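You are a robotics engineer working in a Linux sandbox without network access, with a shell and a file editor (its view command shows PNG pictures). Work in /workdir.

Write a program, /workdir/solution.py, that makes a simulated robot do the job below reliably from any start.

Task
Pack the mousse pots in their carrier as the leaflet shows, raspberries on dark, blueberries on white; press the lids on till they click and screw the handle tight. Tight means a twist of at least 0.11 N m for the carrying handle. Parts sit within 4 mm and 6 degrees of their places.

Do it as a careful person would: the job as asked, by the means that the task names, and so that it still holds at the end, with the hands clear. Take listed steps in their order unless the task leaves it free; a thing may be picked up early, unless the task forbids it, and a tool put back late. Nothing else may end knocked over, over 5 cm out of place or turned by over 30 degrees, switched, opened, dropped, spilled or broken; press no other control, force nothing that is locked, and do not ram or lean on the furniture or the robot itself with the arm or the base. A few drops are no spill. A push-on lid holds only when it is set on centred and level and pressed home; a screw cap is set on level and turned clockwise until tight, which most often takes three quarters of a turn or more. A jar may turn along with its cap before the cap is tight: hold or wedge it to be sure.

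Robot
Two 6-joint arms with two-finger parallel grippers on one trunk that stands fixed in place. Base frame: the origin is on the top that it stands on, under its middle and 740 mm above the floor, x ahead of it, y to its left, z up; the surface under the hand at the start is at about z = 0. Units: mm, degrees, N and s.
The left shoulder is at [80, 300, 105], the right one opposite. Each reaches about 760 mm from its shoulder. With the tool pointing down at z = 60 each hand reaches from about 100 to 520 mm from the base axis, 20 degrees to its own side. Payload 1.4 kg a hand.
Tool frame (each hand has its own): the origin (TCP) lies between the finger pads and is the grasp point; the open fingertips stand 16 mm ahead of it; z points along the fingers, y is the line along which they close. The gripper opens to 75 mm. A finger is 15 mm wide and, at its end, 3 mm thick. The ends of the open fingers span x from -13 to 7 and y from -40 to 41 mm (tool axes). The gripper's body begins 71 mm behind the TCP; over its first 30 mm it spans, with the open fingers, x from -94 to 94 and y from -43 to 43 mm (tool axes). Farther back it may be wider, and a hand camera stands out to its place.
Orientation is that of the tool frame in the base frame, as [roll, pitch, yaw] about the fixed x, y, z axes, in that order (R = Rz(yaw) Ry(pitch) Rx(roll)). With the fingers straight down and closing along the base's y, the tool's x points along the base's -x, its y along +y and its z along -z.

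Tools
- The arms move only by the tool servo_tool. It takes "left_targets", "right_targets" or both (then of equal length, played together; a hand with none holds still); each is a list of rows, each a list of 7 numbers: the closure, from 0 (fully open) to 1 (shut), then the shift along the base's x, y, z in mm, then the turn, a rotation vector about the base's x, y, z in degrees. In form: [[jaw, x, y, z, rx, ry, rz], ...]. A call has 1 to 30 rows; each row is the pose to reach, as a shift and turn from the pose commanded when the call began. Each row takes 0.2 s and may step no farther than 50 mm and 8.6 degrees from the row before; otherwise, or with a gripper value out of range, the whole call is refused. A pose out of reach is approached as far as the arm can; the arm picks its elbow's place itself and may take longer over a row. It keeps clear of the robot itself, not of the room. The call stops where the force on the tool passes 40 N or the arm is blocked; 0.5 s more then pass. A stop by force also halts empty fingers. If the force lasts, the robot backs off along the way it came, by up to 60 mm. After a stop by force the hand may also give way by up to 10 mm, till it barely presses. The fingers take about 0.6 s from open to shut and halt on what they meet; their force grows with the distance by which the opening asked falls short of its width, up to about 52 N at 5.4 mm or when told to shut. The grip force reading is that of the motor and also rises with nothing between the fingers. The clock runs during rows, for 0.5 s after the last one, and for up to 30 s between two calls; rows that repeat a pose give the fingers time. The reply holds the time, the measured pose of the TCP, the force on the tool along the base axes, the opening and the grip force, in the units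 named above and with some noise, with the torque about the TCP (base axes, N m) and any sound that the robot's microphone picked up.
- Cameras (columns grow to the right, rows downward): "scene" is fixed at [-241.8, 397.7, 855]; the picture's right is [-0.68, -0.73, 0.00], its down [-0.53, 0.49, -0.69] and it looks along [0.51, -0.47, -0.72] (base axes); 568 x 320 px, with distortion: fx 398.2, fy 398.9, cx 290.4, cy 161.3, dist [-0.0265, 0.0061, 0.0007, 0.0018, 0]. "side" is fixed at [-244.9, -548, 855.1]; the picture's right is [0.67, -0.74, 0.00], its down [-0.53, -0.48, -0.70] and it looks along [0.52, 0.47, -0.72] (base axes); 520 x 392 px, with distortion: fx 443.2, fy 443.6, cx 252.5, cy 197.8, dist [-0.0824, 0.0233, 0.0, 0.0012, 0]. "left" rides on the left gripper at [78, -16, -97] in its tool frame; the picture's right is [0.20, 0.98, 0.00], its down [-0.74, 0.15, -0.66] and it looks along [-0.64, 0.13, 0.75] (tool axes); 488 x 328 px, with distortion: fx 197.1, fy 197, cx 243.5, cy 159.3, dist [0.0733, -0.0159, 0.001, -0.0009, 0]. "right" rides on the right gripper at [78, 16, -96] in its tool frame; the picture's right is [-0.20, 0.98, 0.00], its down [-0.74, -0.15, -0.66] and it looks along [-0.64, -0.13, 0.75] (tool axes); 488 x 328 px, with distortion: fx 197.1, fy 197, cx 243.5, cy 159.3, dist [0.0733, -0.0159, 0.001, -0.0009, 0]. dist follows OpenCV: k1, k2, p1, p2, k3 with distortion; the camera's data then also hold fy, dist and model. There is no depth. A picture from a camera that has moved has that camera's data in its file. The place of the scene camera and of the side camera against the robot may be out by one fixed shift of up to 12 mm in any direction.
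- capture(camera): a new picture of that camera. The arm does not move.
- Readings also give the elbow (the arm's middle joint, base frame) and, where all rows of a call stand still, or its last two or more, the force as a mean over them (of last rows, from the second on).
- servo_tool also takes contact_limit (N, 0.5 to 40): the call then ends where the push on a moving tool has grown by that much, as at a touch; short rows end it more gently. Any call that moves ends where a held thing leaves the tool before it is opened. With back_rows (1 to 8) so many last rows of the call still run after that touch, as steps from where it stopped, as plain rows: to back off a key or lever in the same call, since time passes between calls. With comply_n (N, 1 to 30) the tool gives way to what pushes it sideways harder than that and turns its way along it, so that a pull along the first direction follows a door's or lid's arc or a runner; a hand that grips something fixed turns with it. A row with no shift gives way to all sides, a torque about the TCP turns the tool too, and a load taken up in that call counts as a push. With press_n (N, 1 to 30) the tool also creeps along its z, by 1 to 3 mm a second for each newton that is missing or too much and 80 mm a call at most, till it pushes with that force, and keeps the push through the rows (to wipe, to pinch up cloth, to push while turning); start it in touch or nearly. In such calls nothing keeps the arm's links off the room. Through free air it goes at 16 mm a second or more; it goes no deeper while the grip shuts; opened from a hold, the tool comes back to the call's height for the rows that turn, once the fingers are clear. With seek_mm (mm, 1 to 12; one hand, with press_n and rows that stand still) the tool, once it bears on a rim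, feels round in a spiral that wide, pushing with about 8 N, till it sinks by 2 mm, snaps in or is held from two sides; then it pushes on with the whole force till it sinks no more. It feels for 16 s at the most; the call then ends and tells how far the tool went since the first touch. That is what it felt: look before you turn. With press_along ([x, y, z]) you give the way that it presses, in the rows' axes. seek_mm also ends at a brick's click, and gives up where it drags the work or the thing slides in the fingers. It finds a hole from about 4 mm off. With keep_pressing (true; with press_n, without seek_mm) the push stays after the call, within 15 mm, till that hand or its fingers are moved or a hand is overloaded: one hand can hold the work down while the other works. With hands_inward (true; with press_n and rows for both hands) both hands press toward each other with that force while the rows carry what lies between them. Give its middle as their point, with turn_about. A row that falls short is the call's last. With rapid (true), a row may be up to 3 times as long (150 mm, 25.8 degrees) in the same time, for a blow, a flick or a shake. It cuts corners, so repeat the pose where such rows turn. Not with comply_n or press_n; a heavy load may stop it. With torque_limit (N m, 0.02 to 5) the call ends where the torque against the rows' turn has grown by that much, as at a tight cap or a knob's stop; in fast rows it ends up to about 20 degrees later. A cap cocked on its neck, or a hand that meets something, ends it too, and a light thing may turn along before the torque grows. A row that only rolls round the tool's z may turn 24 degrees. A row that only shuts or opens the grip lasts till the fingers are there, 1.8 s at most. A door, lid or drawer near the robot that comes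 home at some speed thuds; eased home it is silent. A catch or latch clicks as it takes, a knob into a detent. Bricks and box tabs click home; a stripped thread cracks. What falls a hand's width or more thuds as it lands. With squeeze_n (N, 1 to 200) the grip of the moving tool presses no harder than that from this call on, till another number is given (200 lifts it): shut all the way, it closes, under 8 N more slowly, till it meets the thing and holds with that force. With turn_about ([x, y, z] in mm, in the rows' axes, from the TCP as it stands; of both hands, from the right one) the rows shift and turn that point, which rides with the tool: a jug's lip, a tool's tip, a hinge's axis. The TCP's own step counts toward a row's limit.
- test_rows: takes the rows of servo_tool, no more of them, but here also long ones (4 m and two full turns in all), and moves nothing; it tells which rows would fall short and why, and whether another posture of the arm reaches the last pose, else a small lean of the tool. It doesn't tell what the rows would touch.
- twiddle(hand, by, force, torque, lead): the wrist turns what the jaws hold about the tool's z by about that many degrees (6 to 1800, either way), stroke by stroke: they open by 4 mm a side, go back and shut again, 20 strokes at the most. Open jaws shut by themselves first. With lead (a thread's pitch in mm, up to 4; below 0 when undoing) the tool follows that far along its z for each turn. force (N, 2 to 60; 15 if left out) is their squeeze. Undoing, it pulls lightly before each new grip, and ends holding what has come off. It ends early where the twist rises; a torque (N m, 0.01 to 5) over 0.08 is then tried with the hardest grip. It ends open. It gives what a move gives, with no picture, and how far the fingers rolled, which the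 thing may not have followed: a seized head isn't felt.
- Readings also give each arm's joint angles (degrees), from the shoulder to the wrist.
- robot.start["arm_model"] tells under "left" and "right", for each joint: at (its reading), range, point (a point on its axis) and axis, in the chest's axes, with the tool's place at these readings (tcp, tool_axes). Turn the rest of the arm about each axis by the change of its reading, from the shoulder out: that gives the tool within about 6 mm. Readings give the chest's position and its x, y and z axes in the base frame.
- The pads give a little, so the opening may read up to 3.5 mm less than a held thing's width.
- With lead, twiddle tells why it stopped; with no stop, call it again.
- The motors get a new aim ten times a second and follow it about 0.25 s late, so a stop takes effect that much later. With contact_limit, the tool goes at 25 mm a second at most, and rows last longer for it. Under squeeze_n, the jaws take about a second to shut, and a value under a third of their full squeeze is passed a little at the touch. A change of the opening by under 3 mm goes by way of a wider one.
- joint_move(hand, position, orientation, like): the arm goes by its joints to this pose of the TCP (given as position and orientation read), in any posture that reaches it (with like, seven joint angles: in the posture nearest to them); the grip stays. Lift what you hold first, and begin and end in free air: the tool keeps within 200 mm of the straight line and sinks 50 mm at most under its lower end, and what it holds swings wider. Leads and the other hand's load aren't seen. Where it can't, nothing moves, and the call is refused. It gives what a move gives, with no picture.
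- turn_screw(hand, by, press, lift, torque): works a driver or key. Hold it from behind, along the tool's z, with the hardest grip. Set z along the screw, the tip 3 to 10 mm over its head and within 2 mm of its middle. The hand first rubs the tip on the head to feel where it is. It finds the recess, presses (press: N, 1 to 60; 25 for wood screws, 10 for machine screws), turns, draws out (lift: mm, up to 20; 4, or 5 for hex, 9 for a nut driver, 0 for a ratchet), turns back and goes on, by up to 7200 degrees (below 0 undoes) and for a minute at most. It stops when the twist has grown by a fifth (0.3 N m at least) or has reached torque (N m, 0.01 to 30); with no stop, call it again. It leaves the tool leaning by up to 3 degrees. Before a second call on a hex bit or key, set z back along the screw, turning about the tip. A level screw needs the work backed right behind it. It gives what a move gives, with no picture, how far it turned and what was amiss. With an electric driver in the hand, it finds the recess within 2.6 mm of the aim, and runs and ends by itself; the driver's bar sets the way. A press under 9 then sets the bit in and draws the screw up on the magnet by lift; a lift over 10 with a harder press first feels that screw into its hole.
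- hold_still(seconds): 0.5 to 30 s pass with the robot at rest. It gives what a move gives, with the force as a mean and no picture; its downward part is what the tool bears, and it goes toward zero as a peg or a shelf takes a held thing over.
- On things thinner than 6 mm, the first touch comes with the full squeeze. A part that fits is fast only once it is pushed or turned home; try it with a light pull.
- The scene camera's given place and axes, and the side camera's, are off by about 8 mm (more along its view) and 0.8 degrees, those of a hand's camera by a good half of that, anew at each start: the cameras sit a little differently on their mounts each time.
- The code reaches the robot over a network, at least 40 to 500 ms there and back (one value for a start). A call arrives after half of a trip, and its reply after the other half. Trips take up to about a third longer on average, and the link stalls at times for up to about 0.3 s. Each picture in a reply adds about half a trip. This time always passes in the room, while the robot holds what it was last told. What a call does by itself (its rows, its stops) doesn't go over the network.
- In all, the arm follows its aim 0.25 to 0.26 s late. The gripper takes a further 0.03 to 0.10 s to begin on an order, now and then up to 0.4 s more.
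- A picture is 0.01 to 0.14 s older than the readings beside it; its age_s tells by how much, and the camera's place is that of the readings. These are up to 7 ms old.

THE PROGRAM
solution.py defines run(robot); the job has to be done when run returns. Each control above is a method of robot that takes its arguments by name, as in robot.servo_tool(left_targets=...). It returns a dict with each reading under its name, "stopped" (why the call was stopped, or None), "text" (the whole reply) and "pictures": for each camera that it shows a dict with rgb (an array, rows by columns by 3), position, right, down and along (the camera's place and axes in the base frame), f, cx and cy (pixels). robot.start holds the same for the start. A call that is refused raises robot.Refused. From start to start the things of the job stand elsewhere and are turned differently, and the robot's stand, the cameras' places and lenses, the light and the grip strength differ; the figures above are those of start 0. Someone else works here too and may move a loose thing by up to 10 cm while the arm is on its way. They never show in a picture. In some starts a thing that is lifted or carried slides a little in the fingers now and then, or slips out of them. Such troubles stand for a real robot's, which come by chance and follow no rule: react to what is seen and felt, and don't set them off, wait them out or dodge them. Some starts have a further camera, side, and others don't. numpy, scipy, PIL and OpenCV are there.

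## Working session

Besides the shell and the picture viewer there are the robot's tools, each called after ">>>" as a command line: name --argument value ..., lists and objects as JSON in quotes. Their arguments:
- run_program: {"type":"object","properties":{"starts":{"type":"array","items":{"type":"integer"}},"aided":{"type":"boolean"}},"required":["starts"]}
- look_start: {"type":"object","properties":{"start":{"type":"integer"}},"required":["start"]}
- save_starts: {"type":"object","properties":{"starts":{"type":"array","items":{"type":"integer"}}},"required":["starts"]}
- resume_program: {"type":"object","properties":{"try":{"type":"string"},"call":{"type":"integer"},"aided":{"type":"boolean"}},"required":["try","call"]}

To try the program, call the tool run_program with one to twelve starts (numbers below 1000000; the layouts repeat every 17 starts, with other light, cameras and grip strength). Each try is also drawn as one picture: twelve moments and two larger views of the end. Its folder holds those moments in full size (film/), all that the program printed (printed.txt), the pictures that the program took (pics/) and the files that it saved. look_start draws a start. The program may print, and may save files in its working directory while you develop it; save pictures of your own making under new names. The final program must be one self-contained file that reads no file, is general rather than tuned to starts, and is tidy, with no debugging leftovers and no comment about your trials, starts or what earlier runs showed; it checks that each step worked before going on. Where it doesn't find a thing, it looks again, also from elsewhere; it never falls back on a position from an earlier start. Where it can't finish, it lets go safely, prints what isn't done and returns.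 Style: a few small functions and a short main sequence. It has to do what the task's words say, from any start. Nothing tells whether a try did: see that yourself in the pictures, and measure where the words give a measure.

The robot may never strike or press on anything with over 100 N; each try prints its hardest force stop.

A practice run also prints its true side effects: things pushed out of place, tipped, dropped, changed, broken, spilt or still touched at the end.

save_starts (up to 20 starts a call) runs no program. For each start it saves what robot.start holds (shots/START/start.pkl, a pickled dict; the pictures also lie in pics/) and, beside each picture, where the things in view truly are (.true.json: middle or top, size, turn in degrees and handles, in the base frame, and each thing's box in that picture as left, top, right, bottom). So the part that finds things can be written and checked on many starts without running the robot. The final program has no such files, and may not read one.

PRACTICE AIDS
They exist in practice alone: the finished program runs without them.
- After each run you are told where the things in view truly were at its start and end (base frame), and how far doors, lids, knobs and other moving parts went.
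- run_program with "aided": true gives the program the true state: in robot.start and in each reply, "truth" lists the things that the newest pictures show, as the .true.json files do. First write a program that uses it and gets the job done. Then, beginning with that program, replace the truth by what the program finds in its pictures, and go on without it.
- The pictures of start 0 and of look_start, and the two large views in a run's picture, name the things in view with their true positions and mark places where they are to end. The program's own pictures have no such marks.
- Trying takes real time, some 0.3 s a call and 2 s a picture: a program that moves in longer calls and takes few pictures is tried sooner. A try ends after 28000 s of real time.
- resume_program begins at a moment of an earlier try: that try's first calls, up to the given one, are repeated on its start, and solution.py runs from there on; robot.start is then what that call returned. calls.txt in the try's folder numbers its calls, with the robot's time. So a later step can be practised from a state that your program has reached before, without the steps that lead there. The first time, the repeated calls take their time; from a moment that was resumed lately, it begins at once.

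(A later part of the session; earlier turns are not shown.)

```bash
cd /workdir && cat n/a_geo.py n/b_vis.py
```

```text
"""Packs the mousse pots, berries and lids into their carrier and screws its handle on.

Poses are 4x4 matrices in mm, angles are in degrees.  A thing's frame lies in the middle
of its foot with z along its axis; the carrier's lies in the middle of its top.
"""
import heapq
import math
from collections import namedtuple
from contextlib import suppress
from itertools import product

import cv2
import numpy as np
from numpy.linalg import inv, norm
from scipy import ndimage
from scipy.linalg import block_diag
from scipy.optimize import least_squares
from scipy.spatial.transform import Rotation

# ---------------------------------------------------------------- geometry

SIDE = {"left": 1, "right": -1}
LIMITS = np.array([[-148, 148], [-88, 118], [26, 175], [-88, 88], [-88, 88], [-118, 118]])
LINKS = np.array([264, 252.2, 74])
ELBOW_CRANK = 13.77
WRIST_TO_TCP = (44, 0, 166.4)
DOWN = np.diag([-1.0, 1, -1, 1])


def shift(x=0, y=0, z=0):
    T = np.eye(4)
    T[:3, 3] = x, y, z
    return T


def turn(x=0, y=0, z=0):
    T = np.eye(4)
    T[:3, :3] = cv2.Rodrigues(np.radians([x, y, z]))[0]
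    return T


def from_vector(v):
    return shift(*v[:3]) @ turn(*v[3:])


def to_vector(T):
    return np.r_[T[:3, 3], Rotation.from_matrix(T[:3, :3]).as_rotvec(degrees=True)]


def apply(T, points):
    return np.asarray(points, float) @ T[:3, :3].T + T[:3, 3]


def tilt(T):
    return math.degrees(math.acos(np.clip(T[2, 2], -1, 1)))


def heading(v):
    return math.degrees(math.atan2(v[1], v[0]))


def tool(point, yaw, lean=0):
    """Tool at the point with its fingers down, swung by lean toward the heading yaw."""
    return shift(*point) @ turn(z=yaw) @ turn(y=-lean) @ DOWN


def shoulder(hand):
    return np.array([60, 300 * SIDE[hand], 105.0])


def link_angles(q):
    return np.radians([q[1], q[1] + q[2] - ELBOW_CRANK, q[1] + q[2] + q[3]])


def forward(hand, q):
    a = link_angles(q)
    wrist = shift(*shoulder(hand)) @ turn(z=q[0]) @ shift(20 + LINKS @ np.sin(a), 0, LINKS @ np.cos(a))
    return wrist @ turn(y=sum(q[1:4])) @ turn(x=-q[4]) @ turn(z=q[5]) @ shift(*WRIST_TO_TCP)


def forearm(hand, q):
    """The elbow, the bend just beyond it, the far end of the forearm, the wrist and the motor that juts out there."""
    a = np.radians([q[1], q[1] + q[2] - 90, q[1] + q[2], sum(q[1:4]), sum(q[1:4]) - 90])
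    links = np.c_[np.sin(a), 0 * a, np.cos(a)] * np.c_[[LINKS[0], 60, 245, LINKS[2], 45]]
    return apply(shift(*shoulder(hand)) @ turn(z=q[0]) @ shift(20), links.cumsum(0))


def inverse(hand, T):
    """Joint angles for a tool pose; the elbow is past its limit where the arm is too short."""
    w = T[:3, 3] - T[:3, :3] @ WRIST_TO_TCP - shoulder(hand)
    A = turn(z=-heading(w)) @ T
    pitch = math.atan2(A[0, 2], A[2, 2]) % (2 * math.pi)
    upper, fore, last = LINKS
    r, h = math.hypot(w[0], w[1]) - 20 - last * math.sin(pitch), w[2] - last * math.cos(pitch)
    c = min(max((r * r + h * h - upper**2 - fore**2) / (2 * upper * fore), -1), 1)
    q2 = math.atan2(r, h) - math.atan2(fore * math.sqrt(1 - c * c), upper + fore * c)
    q3 = math.acos(c) + math.radians(ELBOW_CRANK)
    q5, q6 = math.asin(min(max(A[1, 2], -1), 1)), math.atan2(A[1, 0], A[1, 1])
    return np.degrees([math.atan2(w[1], w[0]), q2, q3, pitch - q2 - q3, q5, q6])


def margin(q):
    """Degrees left to the nearest joint limit."""
    return min((q - LIMITS[:, 0]).min(), (LIMITS[:, 1] - q).min())


def between(stops, n):
    return np.vstack([np.linspace(a, b, n + 1)[1:] for a, b in zip(stops, stops[1:])])


def ease(n):
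    return (1 - np.cos(np.pi * np.arange(1, n + 1) / n)) / 2


# ---------------------------------------------------------------- shapes
# A shape is a list of convex parts: their points, and how R, G and B change from outside to inside.
# A part without a colour only hides what is behind it.

DARK = (-0.33, -0.33, -0.33)
MAPLE = (0, 0.7, 0)
GOLD = (0.35, -0.1, -0.35)
RIM = (-0.25, 0.4, -1.2)
GLASS = (-0.9, 0, 1.35)
DOME = (-0.25, -0.1, 0.95)
BROWN = (-0.05, -0.65, 0)
CREAM = (0.65, 0.65, 0)
RED = (0.35, -0.65, 0.33)
BLUE = (-0.28, -0.15, 0.22)

BOARD_TOP, CARRIER_TOP = 15, 39
RING = 48
WELLS = [(49, 49), (-49, -49), (49, -49), (-49, 49)]


def lathe(*rings, centre=(0, 0)):
    a = np.linspace(0, 2 * np.pi, RING, endpoint=False)
    return np.vstack([np.c_[r * np.cos(a), r * np.sin(a), 0 * a] + (*centre, z) for r, z in rings])


def pot_shape(mousse, mouth):
    return [(lathe((24.6, 0), (26.5, 50), (23.5, 58)), GLASS), (lathe((21.9, 5), (22.5, 44), (21, 50)), mousse), mouth]


SHAPES = {
    "board": [(np.array(list(product((-160.0, 160), (-370, 370), [0]))), MAPLE)],
    "carrier": [(np.array(list(product((-88.0, 88), (-88, 88), (-24, 0)))), DARK)]
    + [(lathe((25.8, 0), centre=well), DARK) for well in WELLS],
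    "stud": [(lathe((3.7, 0), (3.7, 11.5)), (0.45, 0.2, -0.45))],
    "dark pot": pot_shape(BROWN, (lathe((19.3, 55.3)), (0.45, -0.85, -0.15))),
    "white pot": pot_shape(CREAM, (lathe((21, 50)), (1.2, 0.4, -0.4))),
    "raspberry": [(lathe((8.2, 0), (9.6, 2.4), (10.5, 6.2), (10, 12.4), (7.2, 17), (3.2, 20)), RED)],
    "blueberry": [(lathe((5, 0), (8.9, 2.7), (10.4, 8.3), (9, 13.6), (4, 17.5)), BLUE)],
    "lid": [(lathe((27.6, 0), (25.6, 8)), RIM), (lathe((25.9, 8), (26.5, 20), (22.2, 27), (18.4, 32)), DOME)],
    "handle": [(lathe((12.6, 0), (12.6, 14.4)), GOLD), (lathe((5, 14), (5, 88)), GOLD),
               (lathe((13.6, 88.4), (17.6, 93), (17.6, 108.6), (10, 114)), BROWN)],
}
FINGER = np.array([(5.4, 0.1, 13.9), (6.4, 2.5, 14.7), (6.5, 7.6, -13.5), (6.5, 22.4, -49), (6.6, 21.5, -63.6),
                   (-6.3, 0, 13.4), (-39.5, 1.1, -26.9)])


def fingers(width):
    return [((FINGER[part] + (0, width / 2, 0)) * (1, side, 1), DARK)
            for side in (1, -1) for part in ([0, 1, 2, 5, 6], [2, 3, 4, 6])]


# ---------------------------------------------------------------- pictures

def camera_pose(picture):
    T = shift(*picture["position"])
    T[:3, :3] = Rotation.from_matrix(np.c_[picture["right"], picture["down"], picture["along"]]).as_matrix()
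    return T


class View:
    """A picture with the pose of its camera; `free` is 0 where the hand hides the scene, and `columns` hide more."""

    def __init__(self, picture, pose, any_contrast=False):
        self.picture, self.pose, self.any_contrast = picture, pose, any_contrast
        self.rgb = cv2.GaussianBlur(np.asarray(picture["rgb"], np.float32) / 255, (0, 0), 0.7)
        self.free, self.columns = np.ones(self.rgb.shape[:2], np.uint8), []

    def flat(self, points):
        seen = (points - self.pose[:3, 3]) @ self.pose[:3, :3]
        return seen[..., :2] / np.maximum(seen[..., 2:], 5)

    def pixels(self, points):
        lens, flat = self.picture, self.flat(points)
        k1, k2, p1, p2, _ = lens["dist"]
        x, y = flat[..., 0], flat[..., 1]
        r = np.minimum(x * x + y * y, 3)
        k = 1 + k1 * r + k2 * r * r
        u = x * k + 2 * p1 * x * y + p2 * (r + 2 * x * x)
        v = y * k + 2 * p2 * x * y + p1 * (r + 2 * y * y)
        return np.stack([u * lens["f"] + lens["cx"], v * lens["fy"] + lens["cy"]], -1)

    def quality(self, points):
        """From 1 for points seen from straight above to 0 for hidden ones."""
        points = np.array(points, ndmin=3)
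        back = self.pose[:3, 3] - points
        free = sample(self.free, self.pixels(points), cv2.INTER_NEAREST, cv2.BORDER_CONSTANT)
        return free * ~self.behind(self.columns, points) * (back[..., 2] / norm(back, axis=-1)) ** 2

    def hues(self, points):
        """Redness, yellowness and brightness at points, as logarithms."""
        r, g, b = np.moveaxis(np.log(sample(cv2.GaussianBlur(self.rgb, (0, 0), 1.2), self.pixels(points)) + 0.02), -1, 0)
        return np.stack([r - g, g - b, g], -1)

    def outline(self, points):
        """Evenly spaced points on the outline of a convex part, with their pixels and outward normals."""
        flat = self.flat(points) * self.picture["f"]
        ring = cv2.convexHull(flat.astype(np.float32), returnPoints=False)[:, 0]
        ring = np.r_[ring, ring[0]]
        run = np.r_[0, np.cumsum(np.minimum(norm(np.diff(flat[ring], axis=0), axis=1), 600))]
        step = max(2.5, run[-1] / 800)
        at = np.arange(step / 2, run[-1], step)
        k = np.searchsorted(run, at) - 1
        side = points[ring[k + 1]] - points[ring[k]]
        spots = points[ring[k]] + side * ((at - run[k]) / (run[k + 1] - run[k]))[:, None]
        pixels = self.pixels(spots)
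        normals = (self.pixels(spots + 0.001 * side) - pixels)[:, ::-1] * (1, -1)
        return spots, pixels, normals / (norm(normals, axis=1, keepdims=True) + 1e-12)

    def hide(self, shape, T):
        for points, _ in shape:
            ring = [self.outline(apply(T, points))[1].round().astype(np.int32)]
            cv2.fillPoly(self.free, ring, 0)
            cv2.polylines(self.free, ring, True, 0, 8)

    def faces(self, points):
        """A single ring shows only from above."""
        if len(points) != RING:
            return True
        up, back = np.cross(points[1] - points[0], points[2] - points[1]), self.pose[:3, 3] - points.mean(0)
        return up @ back > 0.3 * norm(up) * norm(back)

    def behind(self, columns, spots):
        """Which spots are hidden by upright columns, each given by two rings."""
        rays, hidden = self.pose[:3, 3] - spots, np.zeros(spots.shape[:-1], bool)
        for column in columns:
            foot, top = column.reshape(2, RING, 3).mean(1)
            nearest = (rays * (foot - spots))[..., :2].sum(-1) / ((rays * rays)[..., :2].sum(-1) + 1e-9)
            along = np.clip(np.maximum(nearest, 0), *((end - spots)[..., 2] / rays[..., 2] for end in (foot, top)))
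            hidden |= (along >= 0) & (norm((spots + along[..., None] * rays - foot)[..., :2], axis=-1) < norm(column[0] - foot))
        return hidden

    def contours(self, shape, T):
        """The visible outline points of a shape: places, pixels, normals and colour changes."""
        columns = [apply(T, points) for points, colour in shape if not colour] or self.columns
        shape = [shape[0], *(part for part in shape[1:] if part[1] and self.faces(apply(T, part[0])))]
        parts = [self.outline(apply(T, points)) for points, _ in shape]
        colours = np.repeat([colour for _, colour in shape], [len(part[0]) for part in parts], axis=0)
        spots, pixels, normals = map(np.concatenate, zip(*parts))
        seen = sample(self.free, pixels[None], cv2.INTER_NEAREST, cv2.BORDER_CONSTANT)[0] > 0
        seen &= ~self.behind(columns, spots)
        return spots[seen], pixels[seen], normals[seen], colours[seen]

    def edges(self, shape, T, reach):
        """For each outline point: the nearest edge's offset and strength, the contrast here, and how T moves it."""
        spots, pixels, normals, colours = self.contours(shape, T)
        if not len(spots):
            return np.zeros((0, 9))
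        across = np.arange(-reach - 1.5, reach + 1.6, 0.5)
        lines = pixels[:, None] + across[:, None] * normals[:, None]
        tone = sum(sample(self.rgb, lines + a * normals[:, None, ::-1] * (-1, 1)) for a in (-1, 0, 1)) / 3
        step = ((tone[:, :-4] - tone[:, 4:]) / (tone.mean(1, keepdims=True) + 0.02) * colours[:, None]).sum(-1)
        step = abs(step) if self.any_contrast else step
        before, here, after, across = step[:, :-2], step[:, 1:-1], step[:, 2:], across[3:-3]
        peaks = np.where((here >= before) & (here >= after), np.maximum(here, 0), 0)
        best = np.arange(len(spots)), (peaks * np.exp(-0.5 * (across / reach) ** 2)).argmax(1)
        fine = np.clip((before - after)[best] / ((before - 2 * here + after)[best] - 1e-9), -1, 1) / 4
        slope = ((self.pixels(spots[:, None] + 0.01 * T[:3, :3].T) - pixels[:, None]) * normals[:, None]).sum(-1) * 100
        swing = np.radians(np.cross(apply(inv(T), spots), slope))
        return np.c_[across[best[1]] + fine, peaks[best], here[:, 2 * reach], slope, swing]


def sample(image, pixels, how=cv2.INTER_LINEAR, border=cv2.BORDER_REPLICATE):
    return cv2.remap(image, np.clip(pixels, -99, 9999).astype(np.float32), None, how, borderMode=border)


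def fit(views, shape, guess, spread, axes=None, reaches=(10, 6, 3, 2, 2)):
    """Moves a shape onto edges, by about `spread` along and round the axes, each view being off by a mm or so.

    Gives its pose and a score up to 1.
    """
    axes = shift(*apply(guess, shape[0][0].mean(0))) if axes is None else axes
    shape = [(apply(inv(axes) @ guess, points), colour) for points, colour in shape]
    prior = np.diag(1 / np.square(np.r_[spread, np.ones(3 * len(views))]))
    T, slack = axes, np.zeros((len(views), 3))
    for reach in reaches:
        edges = [view.edges(shape, T @ shift(*d), reach) for view, d in zip(views, slack)]
        if sum(map(len, edges)) < 8:
            return guess, 0
        off, strength, contrast = np.vstack(edges).T[:3]
        J = np.c_[np.vstack(edges)[:, 3:], block_diag(*(e[:, 3:6] for e in edges))]
        worth = np.concatenate([np.full(len(e), 50 / (len(e) + 50)) for e in edges])
        move, moved = np.zeros(len(prior)), np.r_[to_vector(inv(axes) @ T), slack.ravel()]
        for scale in np.geomspace(reach, max(0.7, reach / 5), 5):
            weight = worth * (np.minimum(strength / 0.12, 1) / (1 + ((off - J @ move) / scale) ** 2)) ** 2
            move = np.linalg.solve(J.T @ (J * weight[:, None]) + prior, J.T @ (weight * off) - prior @ moved)
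        T, slack = T @ from_vector(move[:6]), slack + move[6:].reshape(-1, 3)
    return T @ shift(*slack.mean(0)) @ inv(axes) @ guess, np.tanh(contrast / 0.12).mean()


def best_fit(views, shape, guesses, spread, axes=None):
    """The best of a wide and a narrow search from each guess."""
    return max((fit(views, shape, guess, spread, axes, reaches)
                for guess in guesses for reaches in ((12, 7, 4, 2, 2), (4, 2, 2))), key=lambda result: result[1])


def slide(view, shape, guess, reach):
    """Coarse search: swings a shape about the camera, by up to reach pixels, to where it meets the most edges."""
    spots, _, normals, colours = view.contours(shape, guess)
    if not len(spots):
        return guess
    slopes = np.gradient(cv2.GaussianBlur(np.log(view.rgb + 0.02), (0, 0), 1.5), axis=(1, 0))
    angles = np.degrees(np.arange(-reach, reach + 1, 2) / view.picture["f"])
    swings = [view.pose @ turn(a, b) @ inv(view.pose) for a in angles for b in angles]
    pixels = np.stack([view.pixels(apply(T, spots)) for T in swings])
    step = -sum((sample(slope, pixels) * colours).sum(-1) * normals[:, k] for k, slope in enumerate(slopes))
    return swings[np.clip(step, -0.01, 0.06).sum(1).argmax()] @ guess
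```

```bash
cd /workdir && cat n/c_arm.py
```

```text
# ---------------------------------------------------------------- arms

FRICTION = np.array([0.17, 0.55, 0.4, 0.25, 0.28, 0.3])  # how far each joint trails its aim
# The readings' errors, their mean and spread: joint zeros, sag of two joints, the tool's and the base's pose.
ERROR_MEAN = {hand: np.r_[np.zeros(6), 0.45, 0.25, -0.1, -0.27 * side, 0, 0.18 * side, -0.3, 0, -0.7, 0, 0, 0, -0.7, 0]
              for hand, side in SIDE.items()}
ERROR_SPREAD = np.r_[0.3, 0.3, 0.4, 2.5, 2.5, 2.5, 0.3, 0.4, 0.4, 0.3, 0.5, 0.2, 0.2, 0.2, 1, 1.3, 1, 0.2, 0.4, 0.3]
FINGERTIP = (0, 0, 16)
PARKED = np.array([0, -20, 50, 30, 0, 0.0])
ALOFT = np.array([0, -10, 85, 65, 0, 0.0])
CLEAR_HEIGHT = 150  # nothing that stands loose on the table is as high
HOVER = 45
STEADY_ELBOW = 52  # with a straighter elbow a loaded arm sways


class Trouble(Exception):
    """A step did not work."""


class Mishap(Trouble):
    """A step went so wrong that packed things may have been knocked."""


def hand_balls(hand, openings):
    """Centres and radii of balls that cover the fingers at each opening, the gripper's body, the camera and the wrist."""
    edges = [[(6, 2.5, 14, 0), (5.7, 3.6, 5, 1), (5, 6, -14, 3), (3, 19, -49, 6), (3, 19, -66, 6)],
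             [(-6.5, 2.5, 13.5, 0), (-12.5, 3, 5.5, 1), (-22, 4, -8, 3), (-37, 6, -29, 6), (-68, 12, -68, 12)]]
    finger = np.vstack([(0, 2.5, 16, 0), *(np.linspace(a, b, 3, False) for edge in edges for a, b in zip(edge, edge[1:]))])
    jaws = [(finger + (0, opening / 2, 0, 0)) * (1, side, 1, 1) for opening in np.atleast_1d(openings) for side in (1, -1)]
    body = [*product((-84, 0), range(-88, 89, 22), [-74], [14]), *product([-44], (-66, 0, 66), [-100], [40])]
    rest = [(78, -16 * SIDE[hand], -97, 28), (40, 0, -105, 22), (-44, 0, -125, 45)]
    balls = np.vstack([*jaws, body, rest])
    return balls[:, :3], balls[:, 3]


def lifted(T, height=HOVER):
    """A tool pose moved upward, along the faces of the fingers."""
    up = (0, 0, 1) - T[2, 1] * T[:3, 1]
    return shift(*up * height / norm(up)) @ T


class Arm:
    """One arm with its camera, moved in true poses: its readings are corrected by `errors`."""

    def __init__(self, robot, hand):
        self.robot, self.hand, self.clicks = robot, hand, 0
        self.read(robot.start)
        self.home = self.aim = self.q
        self.opening, self.barred = 75, []
        self.held = self.in_hand = self.origin = None
        self.scene = self.other = self.board_hue = None
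        self.mount = inv(forward(hand, self.q)) @ camera_pose(robot.start["pictures"][hand])
        self.set_errors(0)

    def read(self, reply):
        T = shift(*reply[self.hand + "_position"])
        T[:3, :3] = Rotation.from_euler("xyz", reply[self.hand + "_orientation"], degrees=True).as_matrix()
        self.q = inverse(self.hand, T)
        self.width, self.force = reply[self.hand + "_grip_width"], reply[self.hand + "_ft_force"]
        self.clicks += reply.get("heard", "").count("snap") - reply.get("heard", "").count("pop")
        self.reply = reply

    def set_errors(self, scaled):
        self.errors = e = ERROR_MEAN[self.hand] + scaled * ERROR_SPREAD
        read, bent = (forward(self.hand, q)[:3, 3] for q in (self.home, self.home + self.bend(self.home)))
        self.tool_error = from_vector(e[8:14])
        self.base_error = shift(*read) @ from_vector(e[14:]) @ shift(*-bent)

    def bend(self, q):
        s = np.sin(link_angles(q))
        return self.errors[:6] + [0, self.errors[6] * (s @ (1, 0.5, 0.15)), 0, self.errors[7] * s[2], 0, 0]

    def pose_at(self, q):
        return self.base_error @ forward(self.hand, q + self.bend(q)) @ self.tool_error

    def joints_for(self, T):
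        q = inverse(self.hand, inv(self.base_error) @ T @ inv(self.tool_error))
        return q - self.bend(q - self.errors[:6])

    @property
    def pose(self):
        return self.pose_at(self.q)

    @property
    def span(self):
        return max(self.width, self.opening)

    def rows(self, aims):
        """Rows for joint aims; the rotation vectors run on beyond a half turn."""
        start, rows, last = forward(self.hand, self.aim), [], 0
        for q in aims:
            T = forward(self.hand, q)
            spin = to_vector(T @ inv(start))[3:]
            last = spin if norm(spin - last) < 200 else spin * (1 - 360 / norm(spin))
            rows.append([1 - self.opening / 75, *(T - start)[:3, 3], *last])
        return np.array(rows)

    def send(self, control, aims, **options):
        try:
            return control(**{self.hand + "_targets": self.rows(aims).tolist()}, **options)
        except self.robot.Refused as refusal:
            raise Trouble(f"the robot refuses a move ({refusal})")

    def command(self, aims, **options):
        """Sends joint aims as they are; tells whether all of them were played."""
        steps = np.diff(self.rows([self.aim, aims[0]]), axis=0)[0]
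        aims = [*between([self.aim, aims[0]], 1 + int(max(norm(steps[1:4]) / 45, norm(steps[4:]) / 8))), *aims[1:]]
        for i in range(0, len(aims), 30):
            part, was_free = aims[i:i + 30], "leant on" not in self.reply["text"]
            self.read(self.send(self.robot.servo_tool, part, **options))
            cut_short = self.reply["stopped"] or "out of reach" in self.reply["text"]
            self.aim = self.q if cut_short else part[-1]
            if self.held:
                self.check_hold()
            if was_free and "leant on" in self.reply["text"]:
                raise Trouble(f"the {self.hand} arm touches something")
            if cut_short:
                return False
        return True

    def check_hold(self):
        thing = self.held
        if self.width < 0.6 * thing.spec.width:
            self.held = None
            thing.lose(self.pose[:2, 3])
            raise Mishap(f"the {thing.kind} slipped out of the fingers")
        thing.pose = self.pose @ self.in_hand

    def follow(self, path, **options):
        """Goes through joint angles, each joint aiming ahead by what its friction holds it back."""
        if min(map(margin, path)) < -2:
            raise Trouble(f"a pose is beyond the {self.hand} arm's reach")
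        lead = np.clip(self.aim - self.q, -1.2 * FRICTION, 1.2 * FRICTION)
        self.aim, aims = self.q + lead, []
        for before, q in zip([self.q, *path], path):
            lead = np.clip(lead + 2 * (q - before), -FRICTION, FRICTION)
            aims.append(q + lead)
        return self.command(aims, **options)

    def line(self, T, step=30, **options):
        """Goes straight to a pose, by at most step mm a row."""
        start = self.pose
        way = to_vector(inv(start) @ T)
        n = math.ceil(1.6 * max(norm(way[:3]) / step, norm(way[3:]) / 7) + 1e-6)
        return self.follow([self.joints_for(start @ from_vector(way * t)) for t in ease(n)], **options)

    def swing(self, q):
        """Goes to joint angles with all joints turning evenly."""
        poses = [forward(self.hand, stop) for stop in np.linspace(self.q, q, 11)]
        steps = np.array([to_vector(inv(a) @ b) for a, b in zip(poses, poses[1:])])
        n = math.ceil(16 * max(norm(steps[:, :3], axis=1).max() / 42, norm(steps[:, 3:], axis=1).max() / 7) + 1e-6)
        played = self.follow([self.q + (q - self.q) * t for t in ease(n)])
        if norm((self.pose - self.pose_at(q))[:3, 3]) > (45 if played else 25):
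            raise Trouble(f"the {self.hand} arm was held up on its way")

    def raised(self, T):
        """The pose above T that is clear of everything, leaned and moved outward as far as the reach demands."""
        low = apply(T, FINGERTIP)
        if self.held:
            low[2] = min(low[2], bottom(self.held.kind, T @ self.in_hand))
        up = shift(z=max(0, CLEAR_HEIGHT - low[2], CLEAR_HEIGHT + 25 - T[2, 3]))
        outward = shift(*low) @ turn(z=self.joints_for(T)[0])
        elbow = min(STEADY_ELBOW, self.joints_for(T)[2]) * bool(self.held)
        best, widest = T, -np.inf
        for lean, out in sorted(product(range(0, 75, 3), range(0, 151, 25)), key=sum):
            high = up @ outward @ shift(out) @ turn(y=-lean) @ inv(outward) @ T
            q = self.joints_for(high)
            if margin(q) > 2 and q[2] >= elbow:
                gap = self.gaps([high], self.span).min() if self.scene else np.inf
                if gap > 10:
                    return high
                if gap > widest:
                    best, widest = high, gap
        return best

    def rise(self):
        if self.pose[2, 3] < CLEAR_HEIGHT:
            self.line(self.raised(self.pose), 15)

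    def gaps(self, poses, opening, without=None):
        """For each pose, how far each ball of the hand and forearm and each point of the load stays from everything."""
        centres, radii = hand_balls(self.hand, opening)
        if self.held:
            load = np.vstack([apply(self.in_hand, points[::8]) for points, _ in SHAPES[self.held.kind]])
            centres, radii, without = np.vstack([centres, load]), np.r_[radii, np.full(len(load), 3)], self.held
        points = np.array([np.vstack([apply(T, centres), forearm(self.hand, self.joints_for(T))]) for T in poses])
        return self.scene.clearance(points, without) - np.r_[radii, 40, 40, 40, 50, 48]

    def route(self, T, *beyond):
        """The stops on a clear way to T, if it leads on beyond: straight if short, else over all and round what is tall."""
        up, over, end, *beyond = map(self.joints_for, (self.raised(self.pose), self.raised(T), T, *beyond))
        inward = -SIDE[self.hand]
        detours = [[], [(over[0], up)], [(up[0], over)], [((up[0] + over[0]) / 2, ALOFT)],
                   [(up[0], ALOFT), (over[0], ALOFT)], [(0, up), (0, ALOFT), (0, over)]]
        detours += [[(q[0] + swerve * inward, q) for q in (up, over)] for swerve in (15, 30)]
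        routes = [[up, *(np.r_[facing, q[1:]] for facing, q in detour), over, end] for detour in detours]
        if self.scene:
            routes = [[end]] * bool(norm((self.pose - T)[:2, 3]) < (15 if self.held else 120)) + routes
            gaps = [self.gaps(map(self.pose_at, between([self.q, *stops], 10)), self.span).min() for stops in routes]
            least = min(self.gaps([self.pose, T], self.span).min() - 3, 0 if beyond else -8 if self.held else -15)
            routes = [routes[i] for i in np.argsort(-np.minimum(gaps, 15), kind="stable") if gaps[i] > least]
        for stops in routes:
            aims = [*between([self.q, *stops], 25 // len(stops)), *beyond]
            if "fall short" not in self.send(self.robot.test_rows, aims)["text"]:
                return stops

    def reaches(self, *poses, play=3):
        """Whether the way through these poses is clear, with some play at its end."""
        end = self.joints_for(poses[-1])
        if any(abs(end - q).max() < 4 for q in self.barred):
            return False
        self.other.park()
        if self.route(*poses, *(shift(-play, side * play, -play) @ poses[-1] for side in (1, -1))):
            return True
        self.barred.append(end)
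        return False

    def travel(self, T):
        stops = self.route(T)
        if not stops:
            raise Trouble(f"the {self.hand} arm finds no clear way")
        for stop in stops:
            if abs(stop - self.q).max() > 2:
                self.swing(stop)

    def park(self):
        if abs(self.q - PARKED).max() > 10:
            self.travel(self.pose_at(PARKED))

    def visit(self, T):
        self.other.park()
        self.travel(T)
        self.barred = []

    def error(self, T):
        """How far the TCP, or the foot of the held thing, is from where it would be at T."""
        return ((self.pose - T) @ (self.in_hand if self.held else np.eye(4)))[:3, 3]

    def settle(self, T):
        """Corrects what is left of the way to a pose, and gives way if that makes the hand press on something."""
        for _ in range(5):
            if not 0.7 < norm(self.error(T) * (1, 1, 0.7)) < 10:
                break
            self.follow([self.joints_for(T)] * 2)
            if norm(self.force) > 5.5:
                say(self, 'PUSH', T)  #D
                self.follow([self.joints_for(shift(*np.clip(self.force, -8, 8)) @ self.pose)] * 2)
                break

    def align(self, T):
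        self.line(T, 15)
        self.settle(T)
        say(self, 'entry', T)  #D

    def feel(self, T, limit=8):
        """Creeps to a pose, or till something holds the hand up; gives how far above it the hand stays."""
        for _ in range(2):
            if self.line(T, 6, contact_limit=limit):
                break
        short = self.error(T)[2]
        if short > 4:
            self.command([self.q])
        return short

    def grip(self, opening, **options):
        self.opening = opening
        self.command([self.aim] * 3, **options)

    def look(self, thing=None):
        self.read(self.robot.hold_still(seconds=0.5))
        picture = self.robot.capture(camera=self.hand)["pictures"][self.hand]
        view = View(picture, self.pose @ self.mount)
        view.arm, view.q = self, self.q
        view.free[212:] = 0
        view.hide(fingers(self.width), self.pose)
        if self.held:
            view.hide(SHAPES[self.held.kind], self.held.pose)
        if thing:
            view.columns = self.scene.columns(without=thing)
        return view
```

```bash
cd /workdir && cat n/f_see.py
```

```text
# ---------------------------------------------------------------- finding things

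CELL = 4
GRID = np.dstack(np.mgrid[0:720:CELL, -720:860:CELL]).astype(float)
# Redness, yellowness and brightness against the board's, and their spread.
HUES = {
    "board": ((0, 0, 0), (0.025, 0.04, 0.25)),
    "table": ((0.07, 0.04, -0.25), (0.045, 0.06, 0.3)),
    "carrier": ((0.13, -0.04, -0.75), (0.05, 0.06, 0.3)),
    "dark pot": ((0.02, -0.18, -0.62), (0.05, 0.05, 0.3)),
    "white pot": ((-0.09, -0.09, 0.15), (0.03, 0.045, 0.3)),
    "lid": ((-0.11, -0.22, -0.05), (0.04, 0.05, 0.35)),
    "handle": ((0.24, 1.1, -0.5), (0.12, 0.4, 0.5)),
    "raspberry": ((0.69, -0.36, -0.9), (0.2, 0.12, 0.5)),
    "blueberry": ((-0.28, -0.73, -0.73), (0.1, 0.15, 0.5)),
    "robot": ((-0.17, -0.32, -1), (0.05, 0.07, 0.5)),
}
# middle: height of the spot that shows its hue; solid: rings (inner and outer radius, bottom, top);
# grip: height at which it is held, depth: how far ahead of the TCP; seat: its foot above the carrier's top;
# lip: how far above its seat it lands if it misses; push: how far beyond its seat the hand aims;
# doubt: by how much a fit must be better to believe that it has moved in the fingers;
# tips: the tilts at which it may be set down.
Spec = namedtuple("Spec", "middle solid grip depth width squeeze seat lip push doubt tips")
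POT = Spec(28, [(-27, 26.5, 0, 50), (19, 25, 50, 58)], 44, 0, 52, 30, -16, 14.5, 2, 0.1, [0, 12, 24, 88])
KINDS = {
    "dark pot": POT,
    "white pot": POT,
    "raspberry": Spec(9.5, [(-11, 11, 0, 20)], 9.5, 10.5, 20.5, 6, 34, 8, -1, 0.1, range(0, 181, 12)),
    "blueberry": Spec(8.5, [(-11, 10.5, 0, 17)], 8.5, 10.5, 20, 6, 34, 8, -1, 0.1, range(0, 181, 12)),
    "lid": Spec(16, [(-27, 27, 0, 32)], 8, 11, 52.5, 35, 34, 9.5, 0, 0.15, [0, 12, 24, 94]),
    "handle": Spec(8, [(-13, 13, 0, 15), (-5, 5, 15, 88), (-18, 18, 88, 114)], 102, 3, 34.5, 45, 4, 8, 2, -0.05, [0]),
}
# A fallen handle whose knob is hemmed in is held by its stem and laid down in the open.
BY_STEM = [KINDS["handle"]._replace(solid=KINDS["handle"].solid[::2], grip=grip, depth=8, width=10, tips=[88])
           for grip in (55, 32)]
LEAFLET = {"dark pot": WELLS[2:], "white pot": WELLS[:2], "raspberry": WELLS[2:], "blueberry": WELLS[:2],
           "lid": WELLS, "handle": [(0, 0)]}
SURE = 0.4  # score from which a thing counts as seen
LEVEL = (15, 15, 0.3, 0.05, 0.05, 20)
UPRIGHT = (3, 3, 0.3, 0.05, 0.05, 0.05)
LEANING = (15, 15, 2, 4, 4, 30)
ANYHOW = (15, 15, 15, 15, 15, 15)


def grid_at(height):
    return np.dstack([GRID, 0 * GRID[..., 0] + height])


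def blur(image, mm):
    return cv2.GaussianBlur(image, (0, 0), mm / CELL)


def board_hue(views):
    """The hue of the brighter half of what lies in front of the robot."""
    points = grid_at(BOARD_TOP)
    ahead = (abs(GRID - (350, 60)) < (140, 190)).all(-1)
    hues = np.vstack([view.hues(points)[ahead & (view.quality(points) > 0.2)] for view in views])
    return np.median(hues[hues[:, 2] > np.median(hues[:, 2])], axis=0) - (0, 0, 0.1)


def likeness(views, height):
    """For each hue, a map from above of how far the views agree on it at this height."""
    means, spreads = np.array(list(HUES.values()), np.float32).transpose(1, 0, 2)
    points = grid_at(height)
    votes = np.zeros((*GRID.shape[:2], len(HUES)))
    for view in views:
        quality = view.quality(points)
        seen = quality > 0.05
        off = ((view.hues(points)[seen] - view.arm.board_hue)[:, None] - means) / spreads
        odds = (1 + (off**2).sum(-1) / 6) ** -4.5 / spreads.prod(1) ** 0.5
        votes[seen] += odds * (quality[seen] / odds.sum(1))[:, None]
    return dict(zip(HUES, np.moveaxis(votes, -1, 0) / (votes.sum(-1) + 0.03)))


def find_slab(like, half, yaws, top):
    """The pose of the rectangle that stands out most in a map."""
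    span = np.arange(-(max(half) // CELL + 20), max(half) // CELL + 21) * CELL
    best = []
    for yaw in yaws:
        out = (abs(np.dstack(np.meshgrid(span, span, indexing="ij")) @ turn(z=yaw)[:2, :2]) - half).max(-1)
        inside, rim = (out < 0) & (out > -50), (out > 0) & (out < 30)
        match = cv2.filter2D(like, -1, inside / inside.sum() - rim / rim.sum(), borderType=cv2.BORDER_CONSTANT)
        best.append((match.max(), yaw, *GRID.reshape(-1, 2)[match.argmax()]))
    _, yaw, x, y = max(best)
    return shift(x, y, top) @ turn(z=yaw)


def find_carrier(views):
    like = likeness(views, CARRIER_TOP)
    return find_slab(like["carrier"] + 0.7 * like["dark pot"], (88, 88), range(0, 90, 5), CARRIER_TOP)


def find_board(views):
    like = likeness(views, BOARD_TOP)
    guess = find_slab(like["board"] + like["white pot"], (160, 370), range(-20, 21, 2), BOARD_TOP)
    return fit(views, SHAPES["board"], guess, LEVEL)[0]


def along_grain(views, carrier):
    """The carrier's pose with x along its grain."""
    flat = np.dstack(np.mgrid[-80:81:2, -80:81:2])
    points = apply(carrier, np.dstack([flat, 0 * flat[..., 0]]))
    bare = (norm(abs(flat) - 49, axis=-1) > 33) & (norm(flat, axis=-1) > 22)
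    streaks = np.hstack([abs(np.array(np.gradient(blur(view.hues(points)[..., 2], 5))))[:, bare & (view.quality(points) > 0.3)]
                         for view in views])
    along_x, along_y = np.median(streaks, axis=1)
    return carrier @ turn(z=90 * (along_x > along_y))


def open_room(views):
    """A map of the distance to all that is large and not the table: wall, leaflet, unseen places."""
    like = likeness(views, 0)
    _, patches = cv2.connectedComponents(np.uint8(blur(like["board"] + like["table"] + like["carrier"], 4) > 0.4))
    other = np.pad(np.uint8(patches != np.bincount(patches[patches > 0]).argmax()), 41, "edge")
    large = cv2.morphologyEx(other, cv2.MORPH_OPEN, np.ones((41, 41)))[41:-41, 41:-41]
    large[:57] = large[57]  # the strip along the robot is partly hidden by it
    large[(abs(GRID) < (470, 415)).all(-1)] = 0  # the arms themselves stood here
    return CELL * (cv2.distanceTransform(1 - large, cv2.DIST_L2, 5) - cv2.distanceTransform(large, cv2.DIST_L2, 5))


def nearest_views(views, point, within=600):
    merit = [view.quality(point).item() / norm(view.pose[:3, 3] - point) for view in views]
    return [views[i] for i in np.argsort(merit)[::-1][:4] if merit[i] > 0.15 / within]


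def bottom(kind, T):
    return min(apply(T, points)[:, 2].min() for points, _ in SHAPES[kind])


def resting(kind, xy, level, tip, yaw=0):
    """The pose of a thing tipped toward the heading yaw, with its middle over xy and its lowest point on a level."""
    T = shift(*xy) @ turn(z=yaw) @ turn(y=tip) @ shift(z=-KINDS[kind].middle)
    return shift(z=level - bottom(kind, T)) @ T


def golden_rods(views, xy):
    """Poses of the handle near xy, however it leans, along lines in space that look golden in all views."""
    cells = np.moveaxis(np.mgrid[-120:121:CELL, -120:121:CELL, 0:140:CELL], 0, -1) + np.r_[xy, 0]
    points = cells.reshape(len(cells), -1, 3)
    shown = np.array([view.quality(points) > 0 for view in views])
    yellow = np.array([(view.hues(points) - view.arm.board_hue)[..., 1] for view in views])
    gold = ((np.clip(yellow / 0.2 - 1, 0, 1) * shown).sum(0) / (shown.sum(0) + 1)).reshape(cells.shape[:3])
    rods, lumps = ndimage.gaussian_filter(gold**3, 0.8), ndimage.gaussian_filter(gold**4, 2.2)
    peaks = lumps == ndimage.maximum_filter(lumps, 5)
    ways = np.array([turn(z=yaw) @ turn(y=tip) for yaw, tip in product(range(0, 360, 8), range(20, 180, 8))])
    for foot in cells[peaks][np.argsort(-lumps[peaks])][:6]:
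        stems = foot - cells[0, 0, 0] + np.arange(12, 80, 8)[:, None, None] * ways[:, :3, 2]
        yield shift(*foot) @ ways[ndimage.map_coordinates(rods, stems.T / CELL, order=1).sum(1).argmax()] @ shift(z=-8)


def recognise(scene, views, kind, xy):
    """Tries a kind of thing in the ways it can rest near xy, also across a step; gives the best pose and its score."""
    def attempt(guess, spread, doubt):
        T, score = fit(views, SHAPES[kind], guess, spread)
        axis = apply(T, np.linspace((0, 0, 6), (0, 0, KINDS[kind].solid[-1][3] - 6)))
        sunken = (axis[:, 2] < scene.ground(axis[:, :2]) - 2).any()
        unseen = min((np.mean(view.quality(axis) == 0) for view in views), default=1)
        return T, score - doubt - 0.1 * (spread != LEVEL and tilt(T) < 12) - 0.3 * (sunken + unseen)

    levels = np.unique(scene.ground(lathe((1, 0), (KINDS[kind].solid[0][1] + 8, 0), centre=xy)[:, :2]))
    views = nearest_views(views, np.r_[xy, levels[-1] + KINDS[kind].middle])
    flat = 0.1 * (len(levels) == 1)
    ways = [(0, 360, LEVEL, 0)]
    if "berry" not in kind:
        ways += [(180, 360, LEVEL, 0.05), (92 if kind == "lid" else 88, 30, LEVEL, 0.05), (22, 60, LEANING, 0.05 + flat)]
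        ways += [(tip, step, LEANING, 0.08) for tip, step in ((42, 60), (158, 60), (78, 30), (98, 30)) if not flat]
    attempts = [attempt(resting(kind, xy, level, tip, yaw), *rest)
                for level in levels for tip, step, *rest in ways for yaw in range(0, 360, step)]
    if kind == "handle" and len(views) > 1:
        attempts += [attempt(guess, ANYHOW, 0.08) for guess in golden_rods(views, xy)]
    return max(attempts, key=lambda result: result[1])


def mouth_first(views, thing):
    """The pose of a lying pot, turned the way round that fits better."""
    poses = [fit(views, SHAPES[thing.kind], shift(*thing.middle) @ turn(z=yaw) @ shift(*-thing.middle) @ thing.pose, LEVEL)[0] for yaw in (0, 180)]
    scores = [[fit([view], SHAPES[thing.kind][:2], T, LEVEL, reaches=(4, 3, 2, 2))[1] for view in views] for T in poses]
    print('  mouth', np.array(scores))  #D
    return poses[np.sum(scores, 1).argmax()]


def raspberry_match(view, T):
    """How closely a raspberry's outline, flat at its foot and pointed at its tip, follows the edges."""
    off, strength = view.edges(SHAPES["raspberry"], T, 3).T[:2]
    return np.minimum(strength / 0.12, 1) @ np.exp(-off**2) / (len(off) + 5)


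def blueberry_match(view, T):
    """How much darker a blueberry's crown is than all round it; the more it faces the camera, the more is expected."""
    crown = apply(T, lathe((2.7, 17.5)))
    back = view.pose[:3, 3] - crown.mean(0)
    facing = shift(*crown.mean(0)) @ turn(z=heading(back)) @ turn(y=heading((back[2], norm(back[:2]))))
    pixels = view.pixels(np.array([crown, apply(facing, lathe((5, 0)))]))
    ring, halo = np.log(sample(view.rgb, pixels) @ (0.4, 0.4, 0.2) + 0.02)
    shown = facing[:, 2] @ T[:, 2]
    return (np.clip(np.percentile(halo, 10) - np.percentile(ring, 40), -0.1, 0.3) - 0.07 * max(shown, 0)) * (shown > -0.3)


def berry_pose(views, thing):
    """The pose of a berry, with its axis the way that these close views show it."""
    kind, shape = thing.kind, SHAPES[thing.kind]
    match, tips = (raspberry_match, (90, 120, 150)) if kind == "raspberry" else (blueberry_match, (36, 72, 111))
    poses = [resting(kind, thing.middle[:2], bottom(kind, thing.pose), *way) for way in [(0, 0), *product(tips, range(0, 360, 12))]]
    scores = [np.mean([match(view, fit([view], shape, T, UPRIGHT, reaches=(4, 2))[0]) for view in views]) for T in poses]
    scores[0] += 0.025
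    print(f'  axis {scores[0]:.2f} {max(scores[1:]):.2f}', round(tilt(poses[np.argmax(scores)])), round(heading(poses[np.argmax(scores)][:, 2])))  #D
    return fit(views, shape, poses[np.argmax(scores)], UPRIGHT, reaches=(4, 2, 2))[0]


def parts_at(shape, xy):
    return [part for part in shape if norm(part[0].mean(0)[:2] - xy) < 5]


def box_distance(excess):
    return norm(np.maximum(excess, 0), axis=-1) + np.minimum(excess.max(-1), 0)


def ring_distance(points, rings):
    r, z = norm(points[..., :2], axis=-1), points[..., 2]
    return np.min([box_distance(np.stack([np.maximum(r0 - r, r - r1), np.maximum(z0 - z, z - z1)], -1))
                   for r0, r1, z0, z1 in rings], axis=0)


def robot_distance(points):
    """The distance from the arms' base plates and shoulders and from the camera's pole."""
    by_base = np.concatenate([points[..., :1] - 60, abs(points[..., 1:2]) - 300, points[..., 2:]], -1)
    return np.min([box_distance(abs(by_base) - (40, 100, 20)), ring_distance(by_base, [(-45, 45, 0, 130)]),
                   ring_distance(points, [(-48, 48, 0, 35), (-30, 30, 0, 900)])], axis=0)


class Thing:
    """A part, its score when last seen, and its seat: the pose in the carrier where it belongs."""

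    def __init__(self, kind, place):
        self.kind, self.spec, self.seat = kind, KINDS[kind], shift(*place, KINDS[kind].seat)
        self.packed, self.attempts, self.failures = False, 0, 0
        self.lose((350, 0))

    def lose(self, xy):
        """Notes where to begin looking for the thing; till it is seen, it is kept out of the way under the table."""
        self.pose, self.score = shift(*xy, -500), 0

    @property
    def middle(self):
        return apply(self.pose, (0, 0, self.spec.middle))

    def columns(self, wider):
        return [lathe((r + wider, low), (r + wider, high - 5)) for hole, r, low, high in self.spec.solid if hole < 0]

    def distance(self, points):
        return ring_distance(apply(inv(self.pose), points), self.spec.solid)


class Scene:
    """Where everything is."""

    def __init__(self, views, carrier):
        self.carrier, self.board, self.room = along_grain(views, carrier), find_board(views), open_room(views)
        self.things = [Thing(kind, place) for kind, places in LEAFLET.items() for place in places]
        self.update(views)

    def move_carrier(self, T):
        self.carrier = shift(*T[:2, 3], CARRIER_TOP) @ turn(z=heading(T[:, 0]))
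        for thing in self.things:
            if thing.packed:
                thing.pose = self.carrier @ thing.seat

    def packed(self, kind):
        return [thing for thing in self.things if thing.packed and kind in thing.kind]

    def uppermost(self):
        """The last thing packed in each place."""
        return list({tuple(thing.seat[:2, 3]): thing for thing in self.things if thing.packed}.values())

    def columns(self, without):
        return [apply(thing.pose, column) for thing in self.things if thing.packed and thing is not without
                for column in thing.columns(3)]

    def carrier_shape(self, without=None):
        """The carrier with what is packed in it, and the columns by which these hide one another."""
        slab, *wells = SHAPES["carrier"]
        shape = [slab, *SHAPES["stud"]]
        for thing in self.things:
            if thing.packed and thing is not without:
                parts = SHAPES[thing.kind] + [(column, None) for column in thing.columns(-3)]
                shape += [(apply(thing.seat, points), colour) for points, colour in parts]
        return shape + [(lathe((30, -24), (30, 0), centre=xy), None) if parts_at(shape, xy) else well
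                        for well, xy in zip(wells, WELLS)]

    def ground(self, xy):
        """The height of what a thing would rest on."""
        points = np.concatenate([xy, 0 * xy[..., :1]], -1)
        on_board, on_carrier = (abs(apply(inv(T), points)[..., :2]) for T in (self.board, self.carrier))
        height = np.select([norm(on_carrier - 49, axis=-1) < 25, on_carrier.max(-1) < 88, (on_board < (160, 370)).all(-1)],
                           [CARRIER_TOP + POT.seat, CARRIER_TOP, BOARD_TOP])
        for pot in self.packed("pot"):
            height[norm(xy - pot.pose[:2, 3], axis=-1) < 26] = CARRIER_TOP + KINDS["lid"].seat
        return height

    def clearance(self, points, without=None):
        """The distance of points from the table and all that stands on it.

        The leaflet leans back, and where the wall runs on unseen behind the robot, a sill may jut out of it.
        """
        cells = (points[..., :2] - points[..., 2:] * (0.4, 0) - GRID[0, 0]) / CELL
        room = sample(self.room, cells[..., ::-1]) - 5
        return np.min([points[..., 2], room, box_distance(np.stack([points[..., 0] + 45, room - 60], -1)),
                       box_distance(abs(apply(inv(self.board), points) + (0, 0, 15)) - (161, 371, 15)),
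                       box_distance(abs(apply(inv(self.carrier), points) + (0, 0, 39)) - (89, 89, 39)),
                       robot_distance(points),
                       *(thing.distance(points) for thing in self.things if thing is not without)], axis=0)

    def sightings(self, views, kind, known):
        """Fits a kind of thing to the spots of its hue that no known thing explains."""
        size = KINDS[kind].solid[0][1]
        hues = likeness(views, self.ground(GRID) + KINDS[kind].middle)
        like = hues[kind] + 0.6 * hues["carrier"] * (kind == "dark pot")
        room = np.minimum(self.room, robot_distance(grid_at(0)))
        spots = blur(like * (room > 0), size / 2.5) - 0.6 * blur(like * (room > 0), size * 1.3)
        peaks = (spots == cv2.dilate(spots, np.ones((9, 9)))) & (spots > 0.06) & (room > size - 8)
        places = [xy for xy in GRID[peaks][np.argsort(-spots[peaks])]
                  if all(norm(xy - thing.middle[:2]) > size for thing in known if thing.kind == kind)]
        for xy in places[:len(LEAFLET[kind]) + 5]:
            yield *recognise(self, views, kind, xy), kind

    def update(self, views):
        """Checks the loose things against new views, and looks in them for those that are not where they were."""
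        for thing in self.things:
            near = nearest_views(views, thing.middle, 100)
            if near and not thing.packed and thing.score > SURE:
                thing.score = fit(near, SHAPES[thing.kind], thing.pose, LEANING, reaches=(4, 2, 2))[1]
        known = [thing for thing in self.things if thing.score > SURE]
        kinds = [kind for kind in KINDS if any(thing.kind == kind and thing not in known for thing in self.things)]
        found = [sighting for kind in kinds for sighting in self.sightings(views, kind, known)]
        self.found = found  #D
        for pose, score, kind in sorted(found, key=lambda sighting: -sighting[1]):
            middle = apply(pose, (0, 0, KINDS[kind].middle))
            lost = [thing for thing in self.things if thing.kind == kind and thing not in known]
            if lost and score > SURE and middle[0] < 700 and all(thing.distance(middle) > 0.7 * KINDS[kind].middle
                                             for thing in known if kind != "lid" or "berry" not in thing.kind):
                thing = min(lost, key=lambda thing: norm(middle - thing.middle))
                thing.pose, thing.score = pose, score
                known.append(thing)
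```

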